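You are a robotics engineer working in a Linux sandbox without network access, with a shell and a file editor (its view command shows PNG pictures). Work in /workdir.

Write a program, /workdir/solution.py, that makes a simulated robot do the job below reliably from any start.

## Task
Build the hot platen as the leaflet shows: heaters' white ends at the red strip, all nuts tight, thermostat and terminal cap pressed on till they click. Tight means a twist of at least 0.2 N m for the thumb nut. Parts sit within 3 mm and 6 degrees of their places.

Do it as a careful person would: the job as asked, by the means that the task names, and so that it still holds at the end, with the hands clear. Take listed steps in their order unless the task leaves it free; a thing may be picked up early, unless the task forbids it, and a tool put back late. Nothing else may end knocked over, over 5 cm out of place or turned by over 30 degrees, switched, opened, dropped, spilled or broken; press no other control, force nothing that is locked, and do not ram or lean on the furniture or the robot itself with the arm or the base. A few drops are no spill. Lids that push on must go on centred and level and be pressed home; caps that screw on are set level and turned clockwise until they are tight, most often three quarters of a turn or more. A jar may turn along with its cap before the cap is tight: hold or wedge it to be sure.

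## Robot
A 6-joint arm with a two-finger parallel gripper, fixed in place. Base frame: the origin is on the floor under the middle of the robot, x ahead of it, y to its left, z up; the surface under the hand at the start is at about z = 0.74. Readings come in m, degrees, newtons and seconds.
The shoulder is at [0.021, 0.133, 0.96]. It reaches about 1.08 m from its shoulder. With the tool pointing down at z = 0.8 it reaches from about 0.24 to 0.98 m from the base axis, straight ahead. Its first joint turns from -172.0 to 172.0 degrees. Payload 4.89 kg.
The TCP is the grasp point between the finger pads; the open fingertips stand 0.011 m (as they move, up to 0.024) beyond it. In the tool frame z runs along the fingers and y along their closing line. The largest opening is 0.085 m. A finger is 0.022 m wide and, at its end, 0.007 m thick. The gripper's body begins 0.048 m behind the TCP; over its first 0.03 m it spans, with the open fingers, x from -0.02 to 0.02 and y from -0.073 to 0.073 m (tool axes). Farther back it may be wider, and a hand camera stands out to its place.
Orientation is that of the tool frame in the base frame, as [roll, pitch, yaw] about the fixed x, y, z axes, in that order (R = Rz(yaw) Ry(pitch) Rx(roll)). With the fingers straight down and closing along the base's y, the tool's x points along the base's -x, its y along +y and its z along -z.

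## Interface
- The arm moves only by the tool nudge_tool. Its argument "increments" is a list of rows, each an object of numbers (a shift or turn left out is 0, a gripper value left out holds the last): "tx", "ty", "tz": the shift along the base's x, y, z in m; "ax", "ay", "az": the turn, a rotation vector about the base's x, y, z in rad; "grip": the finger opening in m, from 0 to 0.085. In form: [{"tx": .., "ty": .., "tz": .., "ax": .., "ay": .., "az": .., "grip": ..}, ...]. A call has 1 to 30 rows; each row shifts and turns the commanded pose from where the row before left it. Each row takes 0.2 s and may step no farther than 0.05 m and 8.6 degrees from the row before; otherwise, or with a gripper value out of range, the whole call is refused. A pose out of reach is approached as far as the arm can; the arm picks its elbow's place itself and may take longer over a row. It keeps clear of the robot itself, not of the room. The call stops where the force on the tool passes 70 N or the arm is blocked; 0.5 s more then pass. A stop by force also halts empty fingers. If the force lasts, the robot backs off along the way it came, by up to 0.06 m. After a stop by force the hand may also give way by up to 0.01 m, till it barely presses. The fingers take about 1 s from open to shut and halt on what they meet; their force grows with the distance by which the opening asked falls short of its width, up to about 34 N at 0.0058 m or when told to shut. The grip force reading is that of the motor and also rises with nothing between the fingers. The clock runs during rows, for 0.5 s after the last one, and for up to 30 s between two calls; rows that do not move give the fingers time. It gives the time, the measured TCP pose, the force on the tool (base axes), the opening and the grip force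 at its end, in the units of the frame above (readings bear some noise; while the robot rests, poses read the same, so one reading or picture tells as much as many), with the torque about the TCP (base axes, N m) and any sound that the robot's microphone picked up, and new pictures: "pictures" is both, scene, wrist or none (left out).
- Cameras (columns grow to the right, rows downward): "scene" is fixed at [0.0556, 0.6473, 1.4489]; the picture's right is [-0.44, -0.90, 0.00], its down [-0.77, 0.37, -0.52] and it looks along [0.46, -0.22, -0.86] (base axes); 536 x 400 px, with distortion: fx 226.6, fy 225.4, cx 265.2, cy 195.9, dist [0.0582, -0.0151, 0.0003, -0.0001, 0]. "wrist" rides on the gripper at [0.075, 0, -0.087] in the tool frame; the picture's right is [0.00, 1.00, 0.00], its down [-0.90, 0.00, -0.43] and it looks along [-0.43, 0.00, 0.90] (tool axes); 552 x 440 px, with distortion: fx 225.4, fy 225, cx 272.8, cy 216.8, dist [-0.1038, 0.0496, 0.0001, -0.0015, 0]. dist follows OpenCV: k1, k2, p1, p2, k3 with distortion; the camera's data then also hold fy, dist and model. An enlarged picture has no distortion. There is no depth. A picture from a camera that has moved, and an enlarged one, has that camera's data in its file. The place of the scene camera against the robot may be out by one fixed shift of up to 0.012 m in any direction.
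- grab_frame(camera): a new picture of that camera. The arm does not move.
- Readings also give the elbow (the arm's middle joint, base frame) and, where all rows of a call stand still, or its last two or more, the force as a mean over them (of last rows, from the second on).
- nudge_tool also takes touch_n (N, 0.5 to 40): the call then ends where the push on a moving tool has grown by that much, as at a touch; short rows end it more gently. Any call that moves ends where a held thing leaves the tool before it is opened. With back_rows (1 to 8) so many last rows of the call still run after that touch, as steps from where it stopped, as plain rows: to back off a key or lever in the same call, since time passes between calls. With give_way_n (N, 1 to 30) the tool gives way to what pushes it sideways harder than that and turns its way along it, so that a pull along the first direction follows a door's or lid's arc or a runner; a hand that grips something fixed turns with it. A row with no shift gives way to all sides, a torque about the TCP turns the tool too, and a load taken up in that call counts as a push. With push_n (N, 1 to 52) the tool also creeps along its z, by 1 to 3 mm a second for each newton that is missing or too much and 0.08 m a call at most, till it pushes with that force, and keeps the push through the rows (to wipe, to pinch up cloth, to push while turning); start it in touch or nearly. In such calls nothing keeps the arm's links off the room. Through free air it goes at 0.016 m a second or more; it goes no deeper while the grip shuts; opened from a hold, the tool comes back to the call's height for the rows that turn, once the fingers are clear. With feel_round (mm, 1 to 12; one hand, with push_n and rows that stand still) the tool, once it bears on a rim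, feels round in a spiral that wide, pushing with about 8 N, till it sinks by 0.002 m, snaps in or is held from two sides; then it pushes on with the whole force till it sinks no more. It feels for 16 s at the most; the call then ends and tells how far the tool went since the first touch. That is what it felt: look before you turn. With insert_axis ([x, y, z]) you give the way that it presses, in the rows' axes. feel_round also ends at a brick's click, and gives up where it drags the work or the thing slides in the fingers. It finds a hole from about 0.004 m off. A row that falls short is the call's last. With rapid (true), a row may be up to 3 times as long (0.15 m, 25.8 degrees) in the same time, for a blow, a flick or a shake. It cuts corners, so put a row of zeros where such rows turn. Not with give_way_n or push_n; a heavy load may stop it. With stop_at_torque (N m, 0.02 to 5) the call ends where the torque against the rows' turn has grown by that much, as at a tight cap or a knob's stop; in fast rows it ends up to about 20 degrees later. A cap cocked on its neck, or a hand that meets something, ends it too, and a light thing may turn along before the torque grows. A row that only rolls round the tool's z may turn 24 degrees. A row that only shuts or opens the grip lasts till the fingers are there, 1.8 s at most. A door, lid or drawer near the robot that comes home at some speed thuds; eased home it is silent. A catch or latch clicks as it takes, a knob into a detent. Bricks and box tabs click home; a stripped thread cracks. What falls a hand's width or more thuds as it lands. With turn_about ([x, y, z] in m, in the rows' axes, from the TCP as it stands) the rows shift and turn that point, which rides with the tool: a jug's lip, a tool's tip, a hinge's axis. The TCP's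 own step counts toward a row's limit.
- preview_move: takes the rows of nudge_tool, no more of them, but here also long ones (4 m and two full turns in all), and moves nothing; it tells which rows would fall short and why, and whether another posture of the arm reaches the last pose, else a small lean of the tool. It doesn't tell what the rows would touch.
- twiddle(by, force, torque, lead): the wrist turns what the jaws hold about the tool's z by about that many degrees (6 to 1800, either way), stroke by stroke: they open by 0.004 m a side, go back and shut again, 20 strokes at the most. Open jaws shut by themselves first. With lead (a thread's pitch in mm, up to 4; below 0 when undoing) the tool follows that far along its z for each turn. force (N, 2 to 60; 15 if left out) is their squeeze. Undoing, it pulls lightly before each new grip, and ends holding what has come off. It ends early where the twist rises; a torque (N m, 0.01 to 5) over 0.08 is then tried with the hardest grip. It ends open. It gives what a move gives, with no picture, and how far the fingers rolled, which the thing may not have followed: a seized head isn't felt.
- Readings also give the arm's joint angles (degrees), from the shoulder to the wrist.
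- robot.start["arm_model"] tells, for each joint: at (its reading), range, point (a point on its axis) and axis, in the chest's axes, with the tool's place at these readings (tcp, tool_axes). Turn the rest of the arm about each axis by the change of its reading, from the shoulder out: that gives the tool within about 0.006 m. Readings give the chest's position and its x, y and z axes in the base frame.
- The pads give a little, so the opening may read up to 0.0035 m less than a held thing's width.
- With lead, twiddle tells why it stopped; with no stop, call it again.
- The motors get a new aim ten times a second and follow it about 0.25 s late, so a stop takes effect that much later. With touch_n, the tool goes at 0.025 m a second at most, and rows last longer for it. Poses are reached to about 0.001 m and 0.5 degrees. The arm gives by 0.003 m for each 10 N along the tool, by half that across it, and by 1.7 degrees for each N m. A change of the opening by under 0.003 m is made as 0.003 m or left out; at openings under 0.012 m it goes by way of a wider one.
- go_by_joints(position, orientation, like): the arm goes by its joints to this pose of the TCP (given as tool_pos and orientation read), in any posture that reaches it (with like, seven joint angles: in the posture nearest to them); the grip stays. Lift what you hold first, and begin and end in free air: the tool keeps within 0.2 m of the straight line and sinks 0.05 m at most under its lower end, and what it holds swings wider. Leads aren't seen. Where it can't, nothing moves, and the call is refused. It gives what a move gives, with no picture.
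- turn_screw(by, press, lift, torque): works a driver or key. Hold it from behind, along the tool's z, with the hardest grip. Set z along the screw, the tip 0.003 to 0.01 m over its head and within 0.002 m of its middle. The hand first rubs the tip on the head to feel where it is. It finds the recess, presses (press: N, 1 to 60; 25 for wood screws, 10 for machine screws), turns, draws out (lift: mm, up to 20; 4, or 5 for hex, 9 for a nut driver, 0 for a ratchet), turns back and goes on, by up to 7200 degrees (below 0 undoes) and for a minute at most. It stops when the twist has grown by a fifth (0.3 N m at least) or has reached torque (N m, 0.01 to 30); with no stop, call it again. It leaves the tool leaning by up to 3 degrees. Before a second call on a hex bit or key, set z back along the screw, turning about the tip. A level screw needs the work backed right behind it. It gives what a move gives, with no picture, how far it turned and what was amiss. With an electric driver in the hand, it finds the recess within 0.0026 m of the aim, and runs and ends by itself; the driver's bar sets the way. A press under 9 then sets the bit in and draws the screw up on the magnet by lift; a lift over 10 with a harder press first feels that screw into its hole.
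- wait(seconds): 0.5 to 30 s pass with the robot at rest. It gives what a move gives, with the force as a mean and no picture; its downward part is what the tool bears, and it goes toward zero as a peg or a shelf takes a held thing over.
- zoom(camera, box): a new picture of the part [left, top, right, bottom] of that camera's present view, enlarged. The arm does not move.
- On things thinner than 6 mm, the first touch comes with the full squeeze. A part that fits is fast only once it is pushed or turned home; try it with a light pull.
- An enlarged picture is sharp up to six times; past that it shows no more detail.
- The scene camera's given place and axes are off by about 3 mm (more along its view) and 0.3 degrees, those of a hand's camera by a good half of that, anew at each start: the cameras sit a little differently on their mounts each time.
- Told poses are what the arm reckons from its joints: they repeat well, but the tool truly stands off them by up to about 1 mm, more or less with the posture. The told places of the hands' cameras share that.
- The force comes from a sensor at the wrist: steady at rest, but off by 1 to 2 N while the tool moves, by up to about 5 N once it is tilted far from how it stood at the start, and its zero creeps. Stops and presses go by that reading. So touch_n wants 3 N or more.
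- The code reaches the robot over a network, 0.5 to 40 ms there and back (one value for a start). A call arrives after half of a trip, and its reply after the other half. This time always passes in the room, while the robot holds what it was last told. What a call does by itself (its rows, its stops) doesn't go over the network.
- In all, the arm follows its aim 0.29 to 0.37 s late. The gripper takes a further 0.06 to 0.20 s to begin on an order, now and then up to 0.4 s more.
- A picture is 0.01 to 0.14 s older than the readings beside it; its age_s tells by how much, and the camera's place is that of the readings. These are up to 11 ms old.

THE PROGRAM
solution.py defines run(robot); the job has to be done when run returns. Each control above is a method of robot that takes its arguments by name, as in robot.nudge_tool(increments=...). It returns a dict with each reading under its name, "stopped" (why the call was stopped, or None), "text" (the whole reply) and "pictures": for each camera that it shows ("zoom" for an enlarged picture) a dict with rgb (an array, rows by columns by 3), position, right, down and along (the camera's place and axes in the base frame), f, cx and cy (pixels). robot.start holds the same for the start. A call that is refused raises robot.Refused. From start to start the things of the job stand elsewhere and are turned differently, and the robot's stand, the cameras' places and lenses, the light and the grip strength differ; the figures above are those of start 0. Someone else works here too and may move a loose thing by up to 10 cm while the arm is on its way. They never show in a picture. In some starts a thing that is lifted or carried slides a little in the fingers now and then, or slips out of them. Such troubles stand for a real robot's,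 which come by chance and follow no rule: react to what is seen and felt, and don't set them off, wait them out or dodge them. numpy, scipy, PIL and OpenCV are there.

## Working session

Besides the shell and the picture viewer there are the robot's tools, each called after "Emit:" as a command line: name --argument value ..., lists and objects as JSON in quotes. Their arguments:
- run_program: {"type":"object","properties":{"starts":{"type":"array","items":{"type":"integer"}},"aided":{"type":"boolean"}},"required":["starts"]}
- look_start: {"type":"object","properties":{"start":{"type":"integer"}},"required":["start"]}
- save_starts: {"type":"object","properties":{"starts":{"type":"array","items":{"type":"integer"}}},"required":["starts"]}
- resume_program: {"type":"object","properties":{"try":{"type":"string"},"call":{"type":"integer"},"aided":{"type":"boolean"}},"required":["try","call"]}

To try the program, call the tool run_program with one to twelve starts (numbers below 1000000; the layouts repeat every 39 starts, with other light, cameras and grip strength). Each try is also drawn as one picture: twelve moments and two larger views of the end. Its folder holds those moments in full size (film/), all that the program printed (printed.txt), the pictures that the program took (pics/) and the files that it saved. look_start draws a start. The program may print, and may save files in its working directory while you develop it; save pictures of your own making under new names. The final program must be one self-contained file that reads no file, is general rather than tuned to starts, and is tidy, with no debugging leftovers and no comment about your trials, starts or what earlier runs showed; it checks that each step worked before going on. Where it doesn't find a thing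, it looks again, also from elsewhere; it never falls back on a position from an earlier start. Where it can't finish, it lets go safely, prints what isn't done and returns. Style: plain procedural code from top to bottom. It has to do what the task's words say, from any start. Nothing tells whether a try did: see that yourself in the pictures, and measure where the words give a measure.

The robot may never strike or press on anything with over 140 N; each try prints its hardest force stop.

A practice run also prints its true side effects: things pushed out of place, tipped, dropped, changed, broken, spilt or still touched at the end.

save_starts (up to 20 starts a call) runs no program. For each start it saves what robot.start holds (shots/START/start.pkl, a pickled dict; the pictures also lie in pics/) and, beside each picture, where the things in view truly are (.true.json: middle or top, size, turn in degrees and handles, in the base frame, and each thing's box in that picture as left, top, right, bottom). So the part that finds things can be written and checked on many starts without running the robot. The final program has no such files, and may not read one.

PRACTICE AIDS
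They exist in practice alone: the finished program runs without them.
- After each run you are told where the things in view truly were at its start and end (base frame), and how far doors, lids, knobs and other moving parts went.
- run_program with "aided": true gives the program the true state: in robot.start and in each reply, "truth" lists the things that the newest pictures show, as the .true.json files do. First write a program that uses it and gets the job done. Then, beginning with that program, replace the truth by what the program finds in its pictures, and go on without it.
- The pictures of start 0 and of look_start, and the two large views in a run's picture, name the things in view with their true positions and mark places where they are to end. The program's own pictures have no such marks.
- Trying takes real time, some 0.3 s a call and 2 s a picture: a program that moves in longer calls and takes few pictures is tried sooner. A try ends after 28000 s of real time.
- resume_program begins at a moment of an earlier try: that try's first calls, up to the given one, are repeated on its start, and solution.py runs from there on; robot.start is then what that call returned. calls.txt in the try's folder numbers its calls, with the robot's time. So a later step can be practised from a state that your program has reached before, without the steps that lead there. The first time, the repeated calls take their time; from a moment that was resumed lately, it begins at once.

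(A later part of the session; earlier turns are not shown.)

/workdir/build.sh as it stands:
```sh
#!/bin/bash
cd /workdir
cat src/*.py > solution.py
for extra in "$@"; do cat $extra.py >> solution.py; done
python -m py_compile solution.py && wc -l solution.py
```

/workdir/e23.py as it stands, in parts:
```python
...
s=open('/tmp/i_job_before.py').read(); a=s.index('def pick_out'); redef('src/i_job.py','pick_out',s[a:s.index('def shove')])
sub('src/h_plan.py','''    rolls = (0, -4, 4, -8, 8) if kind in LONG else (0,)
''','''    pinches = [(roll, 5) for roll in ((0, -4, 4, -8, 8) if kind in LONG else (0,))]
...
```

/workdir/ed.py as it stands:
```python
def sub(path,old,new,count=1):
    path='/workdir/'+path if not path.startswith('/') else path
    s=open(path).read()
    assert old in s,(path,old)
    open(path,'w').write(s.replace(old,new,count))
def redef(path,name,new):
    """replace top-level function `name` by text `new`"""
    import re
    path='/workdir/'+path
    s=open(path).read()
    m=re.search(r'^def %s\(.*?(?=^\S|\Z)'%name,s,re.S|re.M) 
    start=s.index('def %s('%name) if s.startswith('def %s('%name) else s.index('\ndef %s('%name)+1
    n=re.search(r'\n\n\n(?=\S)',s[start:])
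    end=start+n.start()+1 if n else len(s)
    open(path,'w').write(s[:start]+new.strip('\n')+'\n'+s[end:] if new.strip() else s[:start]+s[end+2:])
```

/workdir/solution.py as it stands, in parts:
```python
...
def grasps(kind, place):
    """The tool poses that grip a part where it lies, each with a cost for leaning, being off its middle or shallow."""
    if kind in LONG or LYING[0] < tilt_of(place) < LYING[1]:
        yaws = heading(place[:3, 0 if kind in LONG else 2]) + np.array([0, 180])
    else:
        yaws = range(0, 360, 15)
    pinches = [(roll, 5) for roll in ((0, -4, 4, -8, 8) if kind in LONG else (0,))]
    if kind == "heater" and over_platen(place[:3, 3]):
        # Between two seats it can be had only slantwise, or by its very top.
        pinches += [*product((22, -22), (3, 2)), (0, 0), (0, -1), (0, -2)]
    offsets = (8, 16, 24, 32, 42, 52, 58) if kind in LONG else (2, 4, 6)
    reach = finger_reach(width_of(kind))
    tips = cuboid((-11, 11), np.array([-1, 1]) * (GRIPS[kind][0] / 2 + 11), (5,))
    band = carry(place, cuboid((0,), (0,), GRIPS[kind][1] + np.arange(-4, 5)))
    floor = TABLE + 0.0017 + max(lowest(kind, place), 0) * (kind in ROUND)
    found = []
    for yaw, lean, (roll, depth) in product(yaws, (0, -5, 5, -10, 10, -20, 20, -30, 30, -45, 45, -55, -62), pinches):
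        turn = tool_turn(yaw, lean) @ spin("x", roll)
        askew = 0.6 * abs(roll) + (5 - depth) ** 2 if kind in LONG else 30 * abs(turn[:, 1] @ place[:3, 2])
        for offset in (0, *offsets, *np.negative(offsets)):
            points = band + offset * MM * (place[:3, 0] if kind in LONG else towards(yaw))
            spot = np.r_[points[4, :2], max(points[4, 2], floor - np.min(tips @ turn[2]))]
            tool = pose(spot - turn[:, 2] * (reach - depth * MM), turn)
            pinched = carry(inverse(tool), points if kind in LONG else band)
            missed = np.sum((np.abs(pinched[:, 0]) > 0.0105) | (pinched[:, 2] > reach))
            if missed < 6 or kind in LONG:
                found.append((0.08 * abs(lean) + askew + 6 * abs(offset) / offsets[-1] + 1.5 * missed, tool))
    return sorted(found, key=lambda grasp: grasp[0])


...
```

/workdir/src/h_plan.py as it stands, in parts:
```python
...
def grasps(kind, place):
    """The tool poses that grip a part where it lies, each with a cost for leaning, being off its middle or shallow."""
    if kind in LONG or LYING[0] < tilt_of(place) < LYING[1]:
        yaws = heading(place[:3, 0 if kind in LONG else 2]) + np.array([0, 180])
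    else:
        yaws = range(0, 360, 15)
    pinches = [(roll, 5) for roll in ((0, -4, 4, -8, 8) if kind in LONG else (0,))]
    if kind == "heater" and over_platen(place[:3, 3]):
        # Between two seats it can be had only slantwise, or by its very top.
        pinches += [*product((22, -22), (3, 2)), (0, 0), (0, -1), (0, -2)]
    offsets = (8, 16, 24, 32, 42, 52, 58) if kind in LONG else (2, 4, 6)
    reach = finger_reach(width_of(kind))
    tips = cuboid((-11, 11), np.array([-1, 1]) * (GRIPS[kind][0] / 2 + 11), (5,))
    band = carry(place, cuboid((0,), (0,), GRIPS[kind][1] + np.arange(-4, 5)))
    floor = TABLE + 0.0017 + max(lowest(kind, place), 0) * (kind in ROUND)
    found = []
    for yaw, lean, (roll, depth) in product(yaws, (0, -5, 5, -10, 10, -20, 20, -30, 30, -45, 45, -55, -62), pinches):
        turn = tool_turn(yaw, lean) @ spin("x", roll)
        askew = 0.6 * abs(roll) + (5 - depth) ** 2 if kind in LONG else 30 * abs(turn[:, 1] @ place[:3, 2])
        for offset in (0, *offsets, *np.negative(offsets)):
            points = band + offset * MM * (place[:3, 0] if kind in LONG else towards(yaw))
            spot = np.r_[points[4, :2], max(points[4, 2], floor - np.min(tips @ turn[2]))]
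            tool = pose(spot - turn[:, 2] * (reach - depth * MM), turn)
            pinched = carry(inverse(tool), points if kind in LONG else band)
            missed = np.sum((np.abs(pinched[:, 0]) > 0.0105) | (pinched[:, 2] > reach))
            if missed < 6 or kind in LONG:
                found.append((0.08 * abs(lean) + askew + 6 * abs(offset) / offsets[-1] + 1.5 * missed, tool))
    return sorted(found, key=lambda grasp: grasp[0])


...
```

```bash
cd /workdir && cat dev.py && cat mkres.py && cat resume.py | head -60 && cat sm.py && ls runs | tail -20 && df -h . | tail -1
```

```text
# ---- development logging (never part of the final program)
import warnings; warnings.filterwarnings("ignore", "Gimbal")
import functools, time as _time, pickle as _pickle
np.set_printoptions(suppress=True, linewidth=250, precision=2)
_LOG = open("log.txt", "w", buffering=1)
_D = {"clock": 0, "pics": 0, "calls": 0, "depth": 0, "truth": None}
def _show(P):
    return str(np.round(np.r_[(P[:3, 3]) * 1e3, Rotation.from_matrix(P[:3, :3]).as_euler('xyz', degrees=True)], 1)).replace('  ', ' ').replace('  ', ' ')
def _fmt(x):
    if isinstance(x, np.ndarray):
        return _show(x) if x.shape == (4, 4) else str(np.round(x * 1e3).astype(int)) if x.size <= 3 else '~'
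    if isinstance(x, (tuple, list)): return '(' + ','.join(map(_fmt, x[:6])) + ')'
    if isinstance(x, dict): return '{}'
    if isinstance(x, (float, np.floating)): return '%.3g' % x
    return str(x)[:70]
def _log(*a): print('%6.0f c%d p%d ' % (_D["clock"], _D["calls"], _D["pics"]) + ' ' * _D["depth"] + ' '.join(map(str, a)), file=_LOG)
def _wrap(name, args=True, enter=False):
    fn = globals()[name]
    @functools.wraps(fn)
    def inner(*a, **k):
        if enter: _log('>', name, ' '.join(map(_fmt, a)))
        _D["depth"] += 1; t = _time.process_time()
        try: r = fn(*a, **k)
        finally: _D["depth"] -= 1
        t = _time.process_time() - t
        _log(name, ' '.join(map(_fmt, a)) if args and not enter else '', '->', _fmt(r), '[%.0fs cpu]' % t if t > 4 else '')
        return r
    globals()[name] = inner
for _n in ("table_bearings", "calibrate", "recover_base", "offset_in_seat", "tighten", "press_on_top", "resting_places", "plan_grasp", "take", "lower", "finish", "set_down", "shove", "lay_flat", "pick_out", "skirt_platen", "sightings", "line_up"): _wrap(_n, _n in ("sightings", "offset_in_seat"))
for _n in ("inspect", "survey", "add_part"): _wrap(_n, enter=True)
_fit = fit
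def fit(*a, **k):
    r = _fit(*a, **k); _D.setdefault("fits", []).append(r[1]); return r
def _scored(name, what):
    fn = globals()[name]
    def inner(*a, **k):
        _D["fits"] = []; b = STATE.get("base"); r = fn(*a, **k)
        _log(name, what(a, r, b), 'best %.2f of %d' % (max(_D["fits"] + [0]), len(_D["fits"]))); return r
    globals()[name] = inner
_scored("track_base", lambda a, r, b: _show(inverse(b) @ STATE["base"]))
_scored("measure_held", lambda a, r, b: _show(r) + ' d' + _show(inverse(a[1]) @ r))
_scored("aim_at", lambda a, r, b: _show(inverse(seat_pose(a[1])) @ r))
_scored("offset_in_seat", lambda a, r, b: '')
_scored("refit", lambda a, r, b: 'd' + _show(inverse(a[1]) @ r) if r is not None else 'NOT SEEN')
_scored("recover_base", lambda a, r, b: _show(inverse(b) @ STATE["base"]))
_scored("calibrate", lambda a, r, b: _show(STATE["base"]) + str(STATE["mount_error"] * 1e3))
_look = look
def look(*a):
    t = STATE["tool"]; v = _look(*a); d = difference(t, v["tool"])
    if np.abs(d[:3]).max() > 0.0004 or np.abs(d[3:]).max() > 0.003: _log('   drift', d[:3] * 1e3, np.degrees(d[3:]))
    return v
_identify = identify
def identify(views, *a):
    r = _identify(views, *a)
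    if len(views) > 1: _log('identify', _fmt(r))
    return r
_NAMES = {'cartridge heater': 'heater', 'heat sensor': 'sensor', 'copper clamp bar': 'bar', 'insulating block': 'block', 'platen cover': 'cover', 'white spacer': 'spacer', 'safety thermostat': 'thermostat', 'terminal cap': 'cap', 'thumb nut': 'nut'}
_MID = dict(heater=0, sensor=14.5, bar=5, block=6, cover=27.5, spacer=7, thermostat=9, cap=9, nut=7.5)
_CASES = []
def _truth(kind, place):
    if place is None or kind not in _MID: return None
    c = carry(place, [0, 0, _MID[kind] * MM]); T = [t for t in _D["truth"] or [] if _NAMES.get(t["name"]) == kind]
    t = min(T, key=lambda t: np.linalg.norm(c - t["centre"]), default=None)
    if t and np.linalg.norm(c - t["centre"]) < 0.04:
        _log('    vs truth', np.round((c - t["centre"]) * 1e3, 1), 'tilt', t.get("tilt"), '%.1f' % tilt_of(place)); return t
def _case(name, place_of):
    fn = globals()[name]
    def inner(*a, **k):
        before = dict(load=STATE["load"], shoulder=STATE["shoulder"], tool=STATE["tool"], base=STATE.get("base"), p0=_D["pics"]); r = fn(*a, **k)
        place = place_of(a, r)
        _CASES.append(dict(name=name, args=a, result=r if name != "inspect" else r and r[0], pic=_D["pics"], truth=a and _truth(a[0], place), mount=STATE["mount"], mount_error=STATE["mount_error"], opening=STATE["opening"], tint=STATE["table_tint"], placed=list(STATE["placed"]), base_after=STATE.get("base"), **before))
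        return r
    globals()[name] = inner
_case("inspect", lambda a, r: r and r[0]); _case("refit", lambda a, r: r); _case("measure_held", lambda a, r: STATE["tool"] @ r)
_case("track_base", lambda a, r: None); _case("recover_base", lambda a, r: None); _case("offset_in_seat", lambda a, r: None if r is None else seat_pose(a[1]) @ r); _case("aim_at", lambda a, r: None)
_plan_way = plan_way
def plan_way(kind, place, ground, targets):
    r = _plan_way(kind, place, ground, targets); t = r[0][1]
    if t is not None and crowding(t, STATE["hands"][kind], ground) > 3: _log("crowded %.0f" % crowding(t, STATE["hands"][kind], ground))
    return r
_lower = lower
def lower(kind, goal):
    _D["goal"] = goal; _log('start', _show(inverse(pose(goal[:3, 3])) @ STATE["tool"]))
    return _lower(kind, goal)
class _Robot:
    def __init__(s, r): s._r = r
    def __getattr__(s, n):
        f = getattr(s._r, n)
        if n in ("start", "Refused"): return f
        def g(**k):
            r = f(**k); _D["calls"] += 1; _D["clock"] = r.get("clock", _D["clock"]); _D["pics"] += bool(r.get("pictures"))
            if n == "zoom": _D["truth"] = r.get("truth")
            if n not in ("zoom", "grab_frame") and (r["stopped"] or r.get("heard") or n != "nudge_tool" or "push_n" in k or max(map(abs, r["force"])) > 6):
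                g0 = _D.get("goal", np.eye(4))[:3, 3]
                _log('  .', n, {a: b for a, b in k.items() if a not in ("increments", "insert_axis")}, np.round((r["tool_pos"] - g0) * 1e3, 1), 'F', r["force"], r.get("mean force", ''), r["gripper_width"], r.get("heard") or '', r.get("fingers rolled", ''), (r["stopped"] or '')[:75])
            return r
        return g
_run = run
def run(robot):
    try: _run(_Robot(robot))
    finally: _pickle.dump(_CASES, open("cases.pkl", "wb")); _log('END', STATE.get("placed") and len(STATE["placed"]))
_move = move
def move(*goals, **k):
    r = _move(*goals, **k)
    if r and k.get("touch_n") in (7, 8, 12) and "force" in r:
        _log("   TOUCH at", _show(inverse(goals[-1]) @ STATE["tool"]), "lean %.0f" % lean_of(STATE["tool"])); _look(carry(STATE["tool"], [0, 0, 0.02]), 0.035)
    return r
"""mkres.py RUN PIC [stop_after_n_placed]: builds solution.py that resumes with the state saved at that picture's case"""
import sys,pickle,re,subprocess,numpy as np
r,p=sys.argv[1],int(sys.argv[2]); more=int(sys.argv[3]) if len(sys.argv)>3 else 1
C=pickle.load(open('runs/%s/cases.pkl'%r,'rb')); c=min((c for c in C if c['name']=='inspect' and c['pic']>=p),key=lambda c:c['pic'])
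L=open('runs/%s/log.txt'%r).read()
call=int(re.search(r' c(\d+) p%d +> inspect'%c['p0'],L)[1]); b=re.search(r'table_bearings.*\[ *(-?\d+) +(-?\d+)',L)
S=dict(mount=c['mount'].tolist(),mount_error=c['mount_error'].tolist(),table_tint=c['tint'].tolist(),base=c['base'].tolist(),shoulder=c['shoulder'].tolist(),bearings=[int(b[1])/1e3,int(b[2])/1e3])
open('resume.py','w').write('''
class _Stop(Exception): pass
_S, _PLACED, _LEAD, _MORE = %r, %r, %r, %d
def _resumed(robot):
    lens = robot.grab_frame(camera="wrist")["pictures"]["wrist"]; _D["pics"] = 0
    STATE.update({k: np.array(v) for k, v in _S.items()}, robot=robot, lens=lens, load=np.zeros((0, 3)), clicked=False, hands={kind: hand_points(width_of(kind) + 6 * MM) for kind in SEATS}, placed=list(_PLACED), failed=[], survey=[])
    call("wait", seconds=0.5)
    try: assemble()
    except _Stop: pass
    print([(k, len(free_seats(k))) for k in SEATS if free_seats(k)])
_run = _resumed
_list_leads, _search, _survey = list_leads, search, survey
def list_leads(kind):
    _list_leads(kind)
    if not _D.get("led"): STATE["leads"].insert(0, np.array(_LEAD)); _D["led"] = True
def search(kind):
    if len(STATE["placed"]) >= len(_PLACED) + _MORE or _D["calls"] > 220: raise _Stop
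    return _search(kind)
_add_part = add_part
def add_part(kind, place, tops):
    if _MORE > 1 and not _D.get("set back"):
        _D["set back"] = True; STATE["leads"].insert(0, carry(place, patch_middle(kind))); return False
    return _add_part(kind, place, tops)
def survey(radii, spare):
    if len(radii) > 2: raise _Stop
    _survey(radii, spare)
'''%(S,c['placed'],c['args'][1].tolist(),more))
subprocess.run(['./build.sh','dev','resume']); print('call',call,c['args'][0],c['args'][1].round(3))

class _Stop(Exception): pass
_S, _PLACED, _LEAD, _MORE = {'mount': [[-0.00039998043862474777, -0.9025348692920719, -0.4306165924898758, 0.0748], [0.9999999054230323, -0.0002874508539570523, -0.0003263831081824509, 9.999999999998899e-05], [0.00017079102864332485, -0.43061668231032296, 0.9025348989077793, -0.08790000000000009], [0.0, 0.0, 0.0, 1.0]], 'mount_error': [0.0011773700758246305, -0.00011030147797796516, -0.002295473457406126, -0.0042464569312816594, 0.0006226211948373978, 0.0028790898273442053], 'table_tint': [-0.1814744472503662, 0.13410305976867676], 'base': [[0.6852402275202769, 0.7283171222674633, 5.639656851539419e-13, 0.4187421353758264], [-0.7283171222674633, 0.6852402275202769, 8.594843981261245e-13, 0.51860220296691], [2.39525229068642e-13, -9.996991493909295e-13, 1.0, 0.7395608705222386], [0.0, 0.0, 0.0, 1.0]], 'shoulder': [0.0602, -0.0001, 0.9599], 'bearings': [-2.497, 101.775]}, [('heater', (-46.8, 0, 22.2, 90)), ('heater', (46.8, 0, 22.2, 90))], [0.4315405084546427, 0.4840858361921523, 0.7678911743193176], 1
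def _resumed(robot):
    lens = robot.grab_frame(camera="wrist")["pictures"]["wrist"]; _D["pics"] = 0
    STATE.update({k: np.array(v) for k, v in _S.items()}, robot=robot, lens=lens, load=np.zeros((0, 3)), clicked=False, hands={kind: hand_points(width_of(kind) + 6 * MM) for kind in SEATS}, placed=list(_PLACED), failed=[], survey=[])
    call("wait", seconds=0.5)
    try: assemble()
    except _Stop: pass
    print([(k, len(free_seats(k))) for k in SEATS if free_seats(k)])
_run = _resumed
_list_leads, _search, _survey = list_leads, search, survey
def list_leads(kind):
    _list_leads(kind)
    if not _D.get("led"): STATE["leads"].insert(0, np.array(_LEAD)); _D["led"] = True
def search(kind):
    if len(STATE["placed"]) >= len(_PLACED) + _MORE or _D["calls"] > 220: raise _Stop
    return _search(kind)
_add_part = add_part
def add_part(kind, place, tops):
    if _MORE > 1 and not _D.get("set back"):
        _D["set back"] = True; STATE["leads"].insert(0, carry(place, patch_middle(kind))); return False
    return _add_part(kind, place, tops)
def survey(radii, spare):
    if len(radii) > 2: raise _Stop
    _survey(radii, spare)
"""anomaly-only summary of runs: sm.py RUNPREFIX [width]"""
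import sys,glob,re,numpy as np
W=int(sys.argv[2]) if len(sys.argv)>2 else 260
for d in sorted(glob.glob('/workdir/runs/%s*'%sys.argv[1]),key=lambda d:int(d.split('start')[-1])):
    try: L=open(d+'/log.txt').read().splitlines()
    except OSError: print(d,'no log'); continue
    print('==',d.split('/')[-1],L[-1].strip(),'|',open(d+'/printed.txt').read().strip().splitlines()[-1][:150])
    ev=[];kind='base';p0=0;t0=0;nones=0
    for l in L:
        m=re.match(r'\s*(\d+) c(\d+) p(\d+) +(.*)',l)
        if not m: continue
        t,c,p,s=int(m[1]),int(m[2]),int(m[3]),re.sub(' +',' ',m[4]); w=s.split()
        nums=lambda x:[float(v) for v in re.findall(r'-?\d+\.?\d*',x)]
        if s.startswith('> survey') and t>5: ev.append('SURVEY@p%d'%p)
        if s.startswith('> inspect'): kind=w[2]
        if s.startswith('inspect -> None'): ev.append('n%d'%p)
        if s.startswith('> add_part'): p0=p;t0=t
        if s.startswith('calibrate [') and float(w[-3])<.65: ev.append('calib %s'%w[-3])
        if s.startswith('plan_grasp'):
            v=s.split('(')[1].split(',')[0]
            if float(v)>14: ev.append('c'+v)
        if s.startswith('crowded'): ev.append('cr'+w[1])
        if s.startswith('FORCED'): ev.append('[DROP %s]'%w[3])
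        if s.startswith('> add_part'):
            q=nums(s.split('[')[1].split(']')[0]); tl=np.degrees(np.arccos(np.cos(np.radians(q[3]))*np.cos(np.radians(q[4]))))
            if tl>8 or q[2]>762: ev.append('<tilt%d z%d>'%(tl,q[2]-740))
        if s.startswith('take -> None'): ev.append('TAKEFAIL@p%d'%p)
        if s.startswith('refit') and 'best' in s and (float(w[-3])<.5 or 'NOT' in s): ev.append('refit%s %s@p%d'%('NO'*('NOT' in s),w[-3],p))
        if s.startswith('measure_held'):
            dd=nums(s.split(' d[')[1].split(']')[0])
            if max(map(abs,dd[:3]))>2.5 or max(map(abs,dd[3:5]))>3 or float(w[-3])<.4: ev.append('slid%s s%s@p%d'%(str([round(x) for x in dd]).replace(' ',''),w[-3],p))
        if s.startswith(('track_base [','recover_base [')):
            dd=nums(s.split('[')[1].split(']')[0])
            if max(map(abs,dd))>3.5 or float(w[-3])<.52: ev.append('%s%s s%s@p%d'%(w[0][:5],str([round(dd[i]) for i in (0,1,5)]).replace(' ',''),w[-3],p))
        if s.startswith('vs truth'):
            dd=nums(s.split('[')[1].split(']')[0])
            if max(map(abs,dd))>2.6: ev.append('err%s@p%d'%(str([round(x) for x in dd]).replace(' ',''),p))
        if s.startswith('line_up') and s.rstrip().endswith('None)'): pass
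        if s.startswith('lower -> False'): ev.append('LOWERFAIL@p%d'%p)
        if s.startswith('finish -> False'): ev.append('FINISHFAIL@p%d'%p)
        if s.startswith('tighten -> False'): ev.append('TIGHTFAIL')
        for k in ('set_down','shove','press_on_top','lay_flat','pick_out'):
            if s.startswith(k): ev.append(k)
        if s.startswith('. '):
            if 'feel_round' in s: ev.append('feel')
            if re.search("'touch_n': (12|7|8)",s) and 'stopped' in s: ev.append('touch%s@c%d'%(re.search(r"'touch_n': (\d+)",s)[1],c))
            for k in ('thud','crack','left the','blocked','passed','short'):
                if k in s: ev.append('%s@c%d'%(k.upper(),c))
        if s.startswith('add_part'):
            ok='True' in s
            if ev and (not ok or set(ev)!={'feel'}): print(('  %4ds p%d %s %s: '%(t0,p0,kind,'ok' if ok else 'NO')+' '.join(ev))[:W])
            ev=[]
    if ev: print(('  end: '+kind+' '+' '.join(ev))[:W])
041_start47
041_start48
041_start53
041_start54
041_start55
041_start57
041_start97
042_start135
042_start136
042_start78
042_start79
042_start80
042_start81
042_start83
042_start84
042_start85
042_start89
042_start90
042_start95
043_start95
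/dev/vda        252G  5.3G   76G   7% /
```

```bash
cd /workdir && cp -r src src_v5 && python mkres.py 042_start95 52 1 && python - <<'E'
s=open('solution.py').read()
old="pinches += [*product((22, -22), (3, 2)), (0, 0), (0, -1), (0, -2)]"
assert old in s
open('solution.py','w').write(s.replace(old,"pinches += [(0, 0), (0, -1), (0, -2)]"))
E
```

```text
1901 solution.py
call 138 heater [0.432 0.484 0.768]
```

Emit:
resume_program --try "042_start95" --call 138 --aided true

```text
start 95: the program ran to its end; ended at 449 s after 146 calls; force stops 0; side effects: none; picture: runs/044_start95/film.png
truly, at the start (base frame, m): cartridge heater middle [0.269, 0.801, 0.75], turned 37.0 degrees; cartridge heater middle [0.343, 0.751, 0.758], turned -36.0 degrees; cartridge heater middle [0.372, 0.73, 0.758], turned -36.0 degrees; cartridge heater middle [0.402, 0.709, 0.758], turned -36.0 degrees; heat sensor middle [0.247, 0.544, 0.746], turned 104.0 degrees; copper clamp bar middle [0.24, 0.617, 0.745], turned -62.0 degrees; insulating block middle [0.161, 0.579, 0.746], turned 124.0 degrees; copper clamp bar middle [0.059, 0.777, 0.745], turned -179.0 degrees; insulating block middle [0.24, 0.921, 0.746], turned -27.0 degrees; platen cover middle [0.828, 0.332, 0.767], turned -32.0 degrees; white spacer middle [0.612, 0.583, 0.747], turned -167.0 degrees; white spacer middle [0.299, 0.492, 0.747], turned 103.0 degrees; safety thermostat middle [0.526, 0.685, 0.749], turned -58.0 degrees; terminal cap middle [0.398, 0.307, 0.749], turned 10.0 degrees; thumb nut middle [0.303, 0.415, 0.747], turned 163.0 degrees; thumb nut middle [0.527, 0.337, 0.747], turned 142.0 degrees
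truly, at the end (base frame, m): cartridge heater middle [0.441, 0.494, 0.766], turned 134.0 degrees; cartridge heater middle [0.406, 0.531, 0.762], turned -47.0 degrees; cartridge heater middle [0.452, 0.484, 0.762], turned -47.0 degrees; cartridge heater middle [0.387, 0.554, 0.762], turned -47.0 degrees; heat sensor middle [0.247, 0.544, 0.746], turned 104.0 degrees; copper clamp bar middle [0.24, 0.617, 0.745], turned -62.0 degrees; insulating block middle [0.161, 0.579, 0.746], turned 124.0 degrees; copper clamp bar middle [0.059, 0.777, 0.745], turned -179.0 degrees; insulating block middle [0.24, 0.921, 0.746], turned -27.0 degrees; platen cover middle [0.828, 0.332, 0.767], turned -32.0 degrees; white spacer middle [0.612, 0.583, 0.747], turned -167.0 degrees; white spacer middle [0.69, 0.572, 0.747], turned 53.0 degrees; white spacer middle [0.299, 0.492, 0.747], turned 103.0 degrees; safety thermostat middle [0.526, 0.685, 0.749], turned -58.0 degrees; terminal cap middle [0.398, 0.307, 0.749], turned 10.0 degrees; thumb nut middle [0.303, 0.415, 0.747], turned 163.0 degrees
[('heater', 1), ('thermostat', 1), ('sensor', 1), ('bar', 2), ('block', 2), ('spacer', 4), ('cover', 1), ('nut', 4), ('cap', 1)]
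```

```bash
cd /workdir && python sm.py 044 400; cut -c1-200 runs/044_start95/log.txt | head -120
```

```text
== 044_start95 448 c146 p61 END 3 | [('heater', 1), ('thermostat', 1), ('sensor', 1), ('bar', 2), ('block', 2), ('spacer', 4), ('cover', 1), ('nut', 4), ('cap', 1)]
   228s p2 heater NO: <tilt0 z25> c47.3 c47.8 TAKEFAIL@p4
   258s p7 heater NO: <tilt0 z25> c66.7 c52.6 TAKEFAIL@p9
   287s p12 heater NO: <tilt0 z25> c69.6 c39.7 TAKEFAIL@p14
   317s p17 heater NO: <tilt0 z25> c72.6 c71.2 shove
   414s p49 heater ok: n20 n23 n24 n25 n26 n27 n28 n29 SURVEY@p29
   222 c2 p0   . wait {'seconds': 0.5} [375.7 555.3 949.8] F [1.2, 0.2, -0.9] [1.34, 0.16, -0.85] 0.085   
   222 c2 p0 sightings () heater -> () 
   222 c2 p0 > inspect heater [432 484 768]
   224 c4 p1  sightings ({}) heater -> (([432 490 762],44),([242 362 752],88)) 
   228 c6 p2  identify ([440. 493.8 765.1 0. 0.6 43.7],1.05)
   228 c6 p2  identify ([440. 493.5 765.7 -0. -0.1 43.4],1.05)
   228 c6 p2 inspect  -> ([440. 493.8 765.1 0. 0.6 43.7],({},{})) 
   228 c6 p2     vs truth [ 0.   0.8 -0.9] tilt 103 0.6
   228 c6 p2 > add_part heater [440. 493.8 765.1 0. 0.6 43.7] ({},{})
   228 c6 p2  plan_grasp  -> (47.3,[ 440. 493.8 791.4 -180.  0. -136.3],0,[ 406.5 531.2 788.1 -180.  0.6 -136.7]) 
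   232 c8 p3  resting_places  -> (([590. 547.8 748.2 0. 0. 142.4],[590. 547.8 748.2 0. 0. -37.6]),{}) 
   232 c8 p3  plan_grasp  -> (47.8,[ 440. 493.8 791.4 -180.  0. -136.3],0,[590.2 547.6 774.6 180. 0.6 -37.6]) 
   240 c12 p4   refit d[ 0.7 -0.4 0. 0. -0. -0.3] best 0.88 of 9
   240 c12 p4       vs truth [ 0.8  0.9 -0.9] tilt 103 0.6
   244 c14 p4     . nudge_tool {} [441.1 494.2 795.7] F [-0.1, -0.6, 9.5] [0.07, -0.69, 7.34] 0.0   
   248 c16 p4  take  -> None 
   248 c16 p4 add_part  -> False 
   252 c18 p5 recover_base  -> True 
   252 c18 p5 recover_base [ 0.2 0.1 -0. 0. -0. -0. ] best 0.86 of 4
   252 c18 p5 > inspect heater [440 494 765]
   254 c20 p6  sightings ({}) heater -> (([432 490 762],44),([298 314 752],160)) 
   258 c22 p7  identify ([440.3 493.4 765.6 -0. 0. 43.4],1.05)
   258 c22 p7  identify ([436.5 490.3 764.8 0. 1.4 43.9],0.855)
   258 c22 p7 inspect  -> ([440.3 493.4 765.6 -0. 0. 43.4],({},{})) 
   258 c22 p7     vs truth [ 0.3  0.4 -0.4] tilt 102 0.1
   258 c22 p7 > add_part heater [440.3 493.4 765.6 -0. 0. 43.4] ({},{})
   258 c22 p7  plan_grasp  -> (66.7,[ 440.3 493.4 792. -180.  0. -136.6],0,[ 406.9 531.4 788.1 -180.  0. -136.8]) 
   262 c24 p8  resting_places  -> (([590.3 547.4 748.2 0. 0. 142.4],[590.3 547.4 748.2 0. 0. -37.6]),{}) 
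   262 c24 p8  plan_grasp  -> (52.6,[ 457.8 509.9 792. -180.  0. -136.6],0,[571.3 562. 774.6 180. 0. -37.6]) 
   270 c28 p9   refit d[-0.5 0.1 0.2 0. -0.1 -0.1] best 0.87 of 9
   270 c28 p9       vs truth [-0.2  0.1 -0.2] tilt 102 0.1
   273 c30 p9     . nudge_tool {} [457.5 509.5 795.7] F [-0.7, -2.3, 8.7] [-0.17, -1.26, 5.61] 0.0   
   277 c32 p9  take  -> None 
   277 c32 p9 add_part  -> False 
   281 c34 p10 recover_base  -> True 
   281 c34 p10 recover_base [ 0.1 0.3 -0. -0. -0. -0. ] best 0.86 of 4
   281 c34 p10 > inspect heater [440 493 766]
   283 c36 p11  sightings ({}) heater -> (([433 489 762],44),([296 314 752],160)) 
   287 c38 p12  identify ([440.4 493.5 765.9 -0. 0.2 43.5],1.07)
   287 c38 p12  identify ([436.2 489.8 765.3 0. 1.1 43.8],0.827)
   287 c38 p12 inspect  -> ([440.4 493.5 765.9 -0. 0.2 43.5],({},{})) 
   287 c38 p12     vs truth [ 0.4 -0.5 -0.1] tilt 104 0.2
   287 c38 p12 > add_part heater [440.4 493.5 765.9 -0. 0.2 43.5] ({},{})
   287 c38 p12  plan_grasp  -> (69.6,[ 440.4 493.5 792.3 -180.  0. -136.5],0,[ 407.1 531.4 788.1 -180.  0.2 -136.8]) 
   291 c40 p13  resting_places  -> (([590.4 547.5 748.2 0. 0. 142.4],[590.4 547.5 748.2 0. 0. -37.6]),{}) 
   291 c40 p13  plan_grasp  -> (39.7,[ 423. 477. 791.3 -180.  0. -136.5],0,[609.5 532.8 773.6 180. 0.2 -37.6]) 
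   299 c44 p14   refit d[-0.7 0.2 0.2 -0. -0.2 -0.1] best 0.88 of 9
   299 c44 p14       vs truth [-0.2 -0.8  0.1] tilt 104 0.0
   303 c46 p14     . nudge_tool {} [422.6 476.9 795.8] F [-0.3, -1.6, 10.8] [-0.22, -1.13, 8.23] 0.0   
   306 c48 p14  take  -> None 
   306 c48 p14 add_part  -> False 
   310 c50 p15 recover_base  -> True 
   310 c50 p15 recover_base [-0.1 -0.2 -0. -0. -0. 0.1] best 0.84 of 4
   310 c50 p15 > inspect heater [440 493 766]
   312 c52 p16  sightings ({}) heater -> (([433 490 762],44)) 
   317 c54 p17  identify ([440.7 493.8 765.7 0. -0.6 43.2],1.02)
   317 c54 p17  identify ([440.7 493.8 765.6 -0. -0.6 43.1],1.04)
   317 c54 p17 inspect  -> ([440.7 493.8 765.6 -0. -0.6 43.1],({},{})) 
   317 c54 p17     vs truth [-0.3 -0.2 -0.4] tilt 103 0.6
   317 c54 p17 > add_part heater [440.7 493.8 765.6 -0. -0.6 43.1] ({},{})
   317 c54 p17  plan_grasp  -> (72.6,[ 440.7 493.8 791.9 -180.  0. -136.9],0,[ 407.1 531.5 788.1 -180. -0.6 -136.7]) 
   322 c56 p18  resting_places  -> (([588.7 545.8 748.2 0. 0. 142.4],[588.7 545.8 748.2 0. 0. -37.6]),{}) 
   322 c56 p18  plan_grasp  -> (71.2,[ 446.6 499.2 792. -180.  0. -136.9],0,[582.2 550.8 774.6 180. -0.6 -37.6]) 
   322 c56 p18  shove  -> None 
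   322 c56 p18 add_part  -> False 
   324 c58 p19 recover_base  -> True 
   324 c58 p19 recover_base [-0.1 0. 0. -0. -0. -0. ] best 0.85 of 4
   324 c58 p19 > inspect heater [441 494 766]
   327 c60 p20  sightings ({}) heater -> () 
   327 c60 p20 inspect  -> None 
   327 c60 p20 > inspect heater [419 519 740]
   330 c62 p21  sightings ({}) heater -> (([257 382 752],136)) 
   333 c64 p22  sightings ({}) heater -> (([408 469 772],44)) 
   336 c66 p23  identify ([259.2 382.2 753.2 -0.1 0.8 134.7],0.194)
   336 c66 p23 inspect  -> None 
   336 c66 p23 > inspect heater [242 362 752]
   339 c68 p24  sightings ({}) heater -> () 
   339 c68 p24 inspect  -> None 
   339 c68 p24 > inspect heater [419 519 740]
   342 c70 p25  sightings ({}) heater -> () 
   342 c70 p25 inspect  -> None 
   342 c70 p25 > inspect heater [298 314 752]
   346 c72 p26  sightings ({}) heater -> () 
   346 c72 p26 inspect  -> None 
   346 c72 p26 > inspect heater [419 519 740]
   350 c74 p27  sightings ({}) heater -> () 
   350 c74 p27 inspect  -> None 
   350 c74 p27 > inspect heater [419 519 740]
   352 c76 p28  sightings ({}) heater -> () 
   352 c76 p28 inspect  -> None 
   352 c76 p28 > inspect heater [419 519 740]
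   354 c78 p29  sightings ({}) heater -> () 
   354 c78 p29 inspect  -> None 
   354 c78 p29 > survey (0.6,0.92) -3
   378 c98 p39     drift [-0.19 -0.51  0.14] [-0.   -0.02 -0.04]
   397 c114 p47 survey  -> None 
   397 c114 p47 sightings ({},{},{},{},{},{}) heater -> (([346 751 752],56),([438 497 762],44),([755 711 752],48),([801 253 752],148),([890 270 752],56),([328 729 752],56)) [10s cpu]
   397 c114 p47 > inspect heater [346 751 752]
   411 c116 p48  sightings ({}) heater -> (([344 751 752],56)) 
   414 c118 p49  identify ([343. 751.2 757.1 -0. -0.2 54.2],0.844)
   414 c118 p49  identify ([343. 751.2 756.9 0. -0.4 54.1],0.849)
   414 c118 p49 inspect  -> ([343. 751.2 756.9 0. -0.4 54.1],({},{})) 
   414 c118 p49     vs truth [-0.   0.2 -1.1] tilt 0 0.4
   414 c118 p49 > add_part heater [343. 751.2 756.9 0. -0.4 54.1] ({},{})
   414 c118 p49  plan_grasp  -> (4.45,[ 343. 751.2 777.2 180.  0. -125.9],0,[ 407. 531.5 782.1 -180. -0.4 -136.7]) 
   423 c122 p50   refit d[ 0.3 -0.4 -0. -0. 0.1 0.1] best 0.72 of 9
   423 c122 p50       vs truth [ 0.5  0.2 -1.2] tilt 0 0.3
   429 c125 p50  take  -> [ 1.2 0. 20.4 180. 0.2 180. ] 
   435 c129 p51   measure_held [ 0.9 -0.1 20.2 -180.  0.3 -180. ] d[ 0.3 -0.1 0.2 0. -0.1 -0. ] best 0.84 of 9
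   435 c129 p51       vs truth [ 0.6  1.  -0.9] tilt 1 0.2
   435 c130 p52   track_base [-0. -0.2 0. 0. -0. 0. ] best 0.90 of 1
   435 c130 p52   aim_at [0. 0. 0. 0. 0. 0.] best 0.00 of 0
   437 c131 p52  line_up  -> ([ 0.9 -0.1 20.2 -180.  0.3 -180. ],[ 407.3 532. 781.9 -180. -0.3 -136.7]) 
   437 c131 p52  start [ -0.1 -0.2 14.7 -179.9 -0.1 -136.7]
   440 c133 p52  lower  -> True 
   445 c137 p53   track_base [ 0. -0.2 0. 0. -0. 0. ] best 0.88 of 1
   445 c138 p54   offset_in_seat heater (-17.6,0,22.2,90) 0 -> [ 0. 0.1 -0.3 0. 0.2 0.1] 
   445 c138 p54   offset_in_seat  best 0.87 of 9
   445 c138 p54       vs truth [ 0.5  0.2 -0.5] tilt 0 0.2
   445 c138 p54  finish  -> True 
```

```bash
cd /workdir && python - <<'E'
from ed import sub
sub('src/h_plan.py','''        # Between two seats it can be had only slantwise, or by its very top.
        pinches += [*product((22, -22), (3, 2)), (0, 0), (0, -1), (0, -2)]''','''        # Between two seats it can be had only slantwise.
        pinches += product((22, -22), (3, 2))''')
E
./build.sh dev
```

```text
1875 solution.py
```

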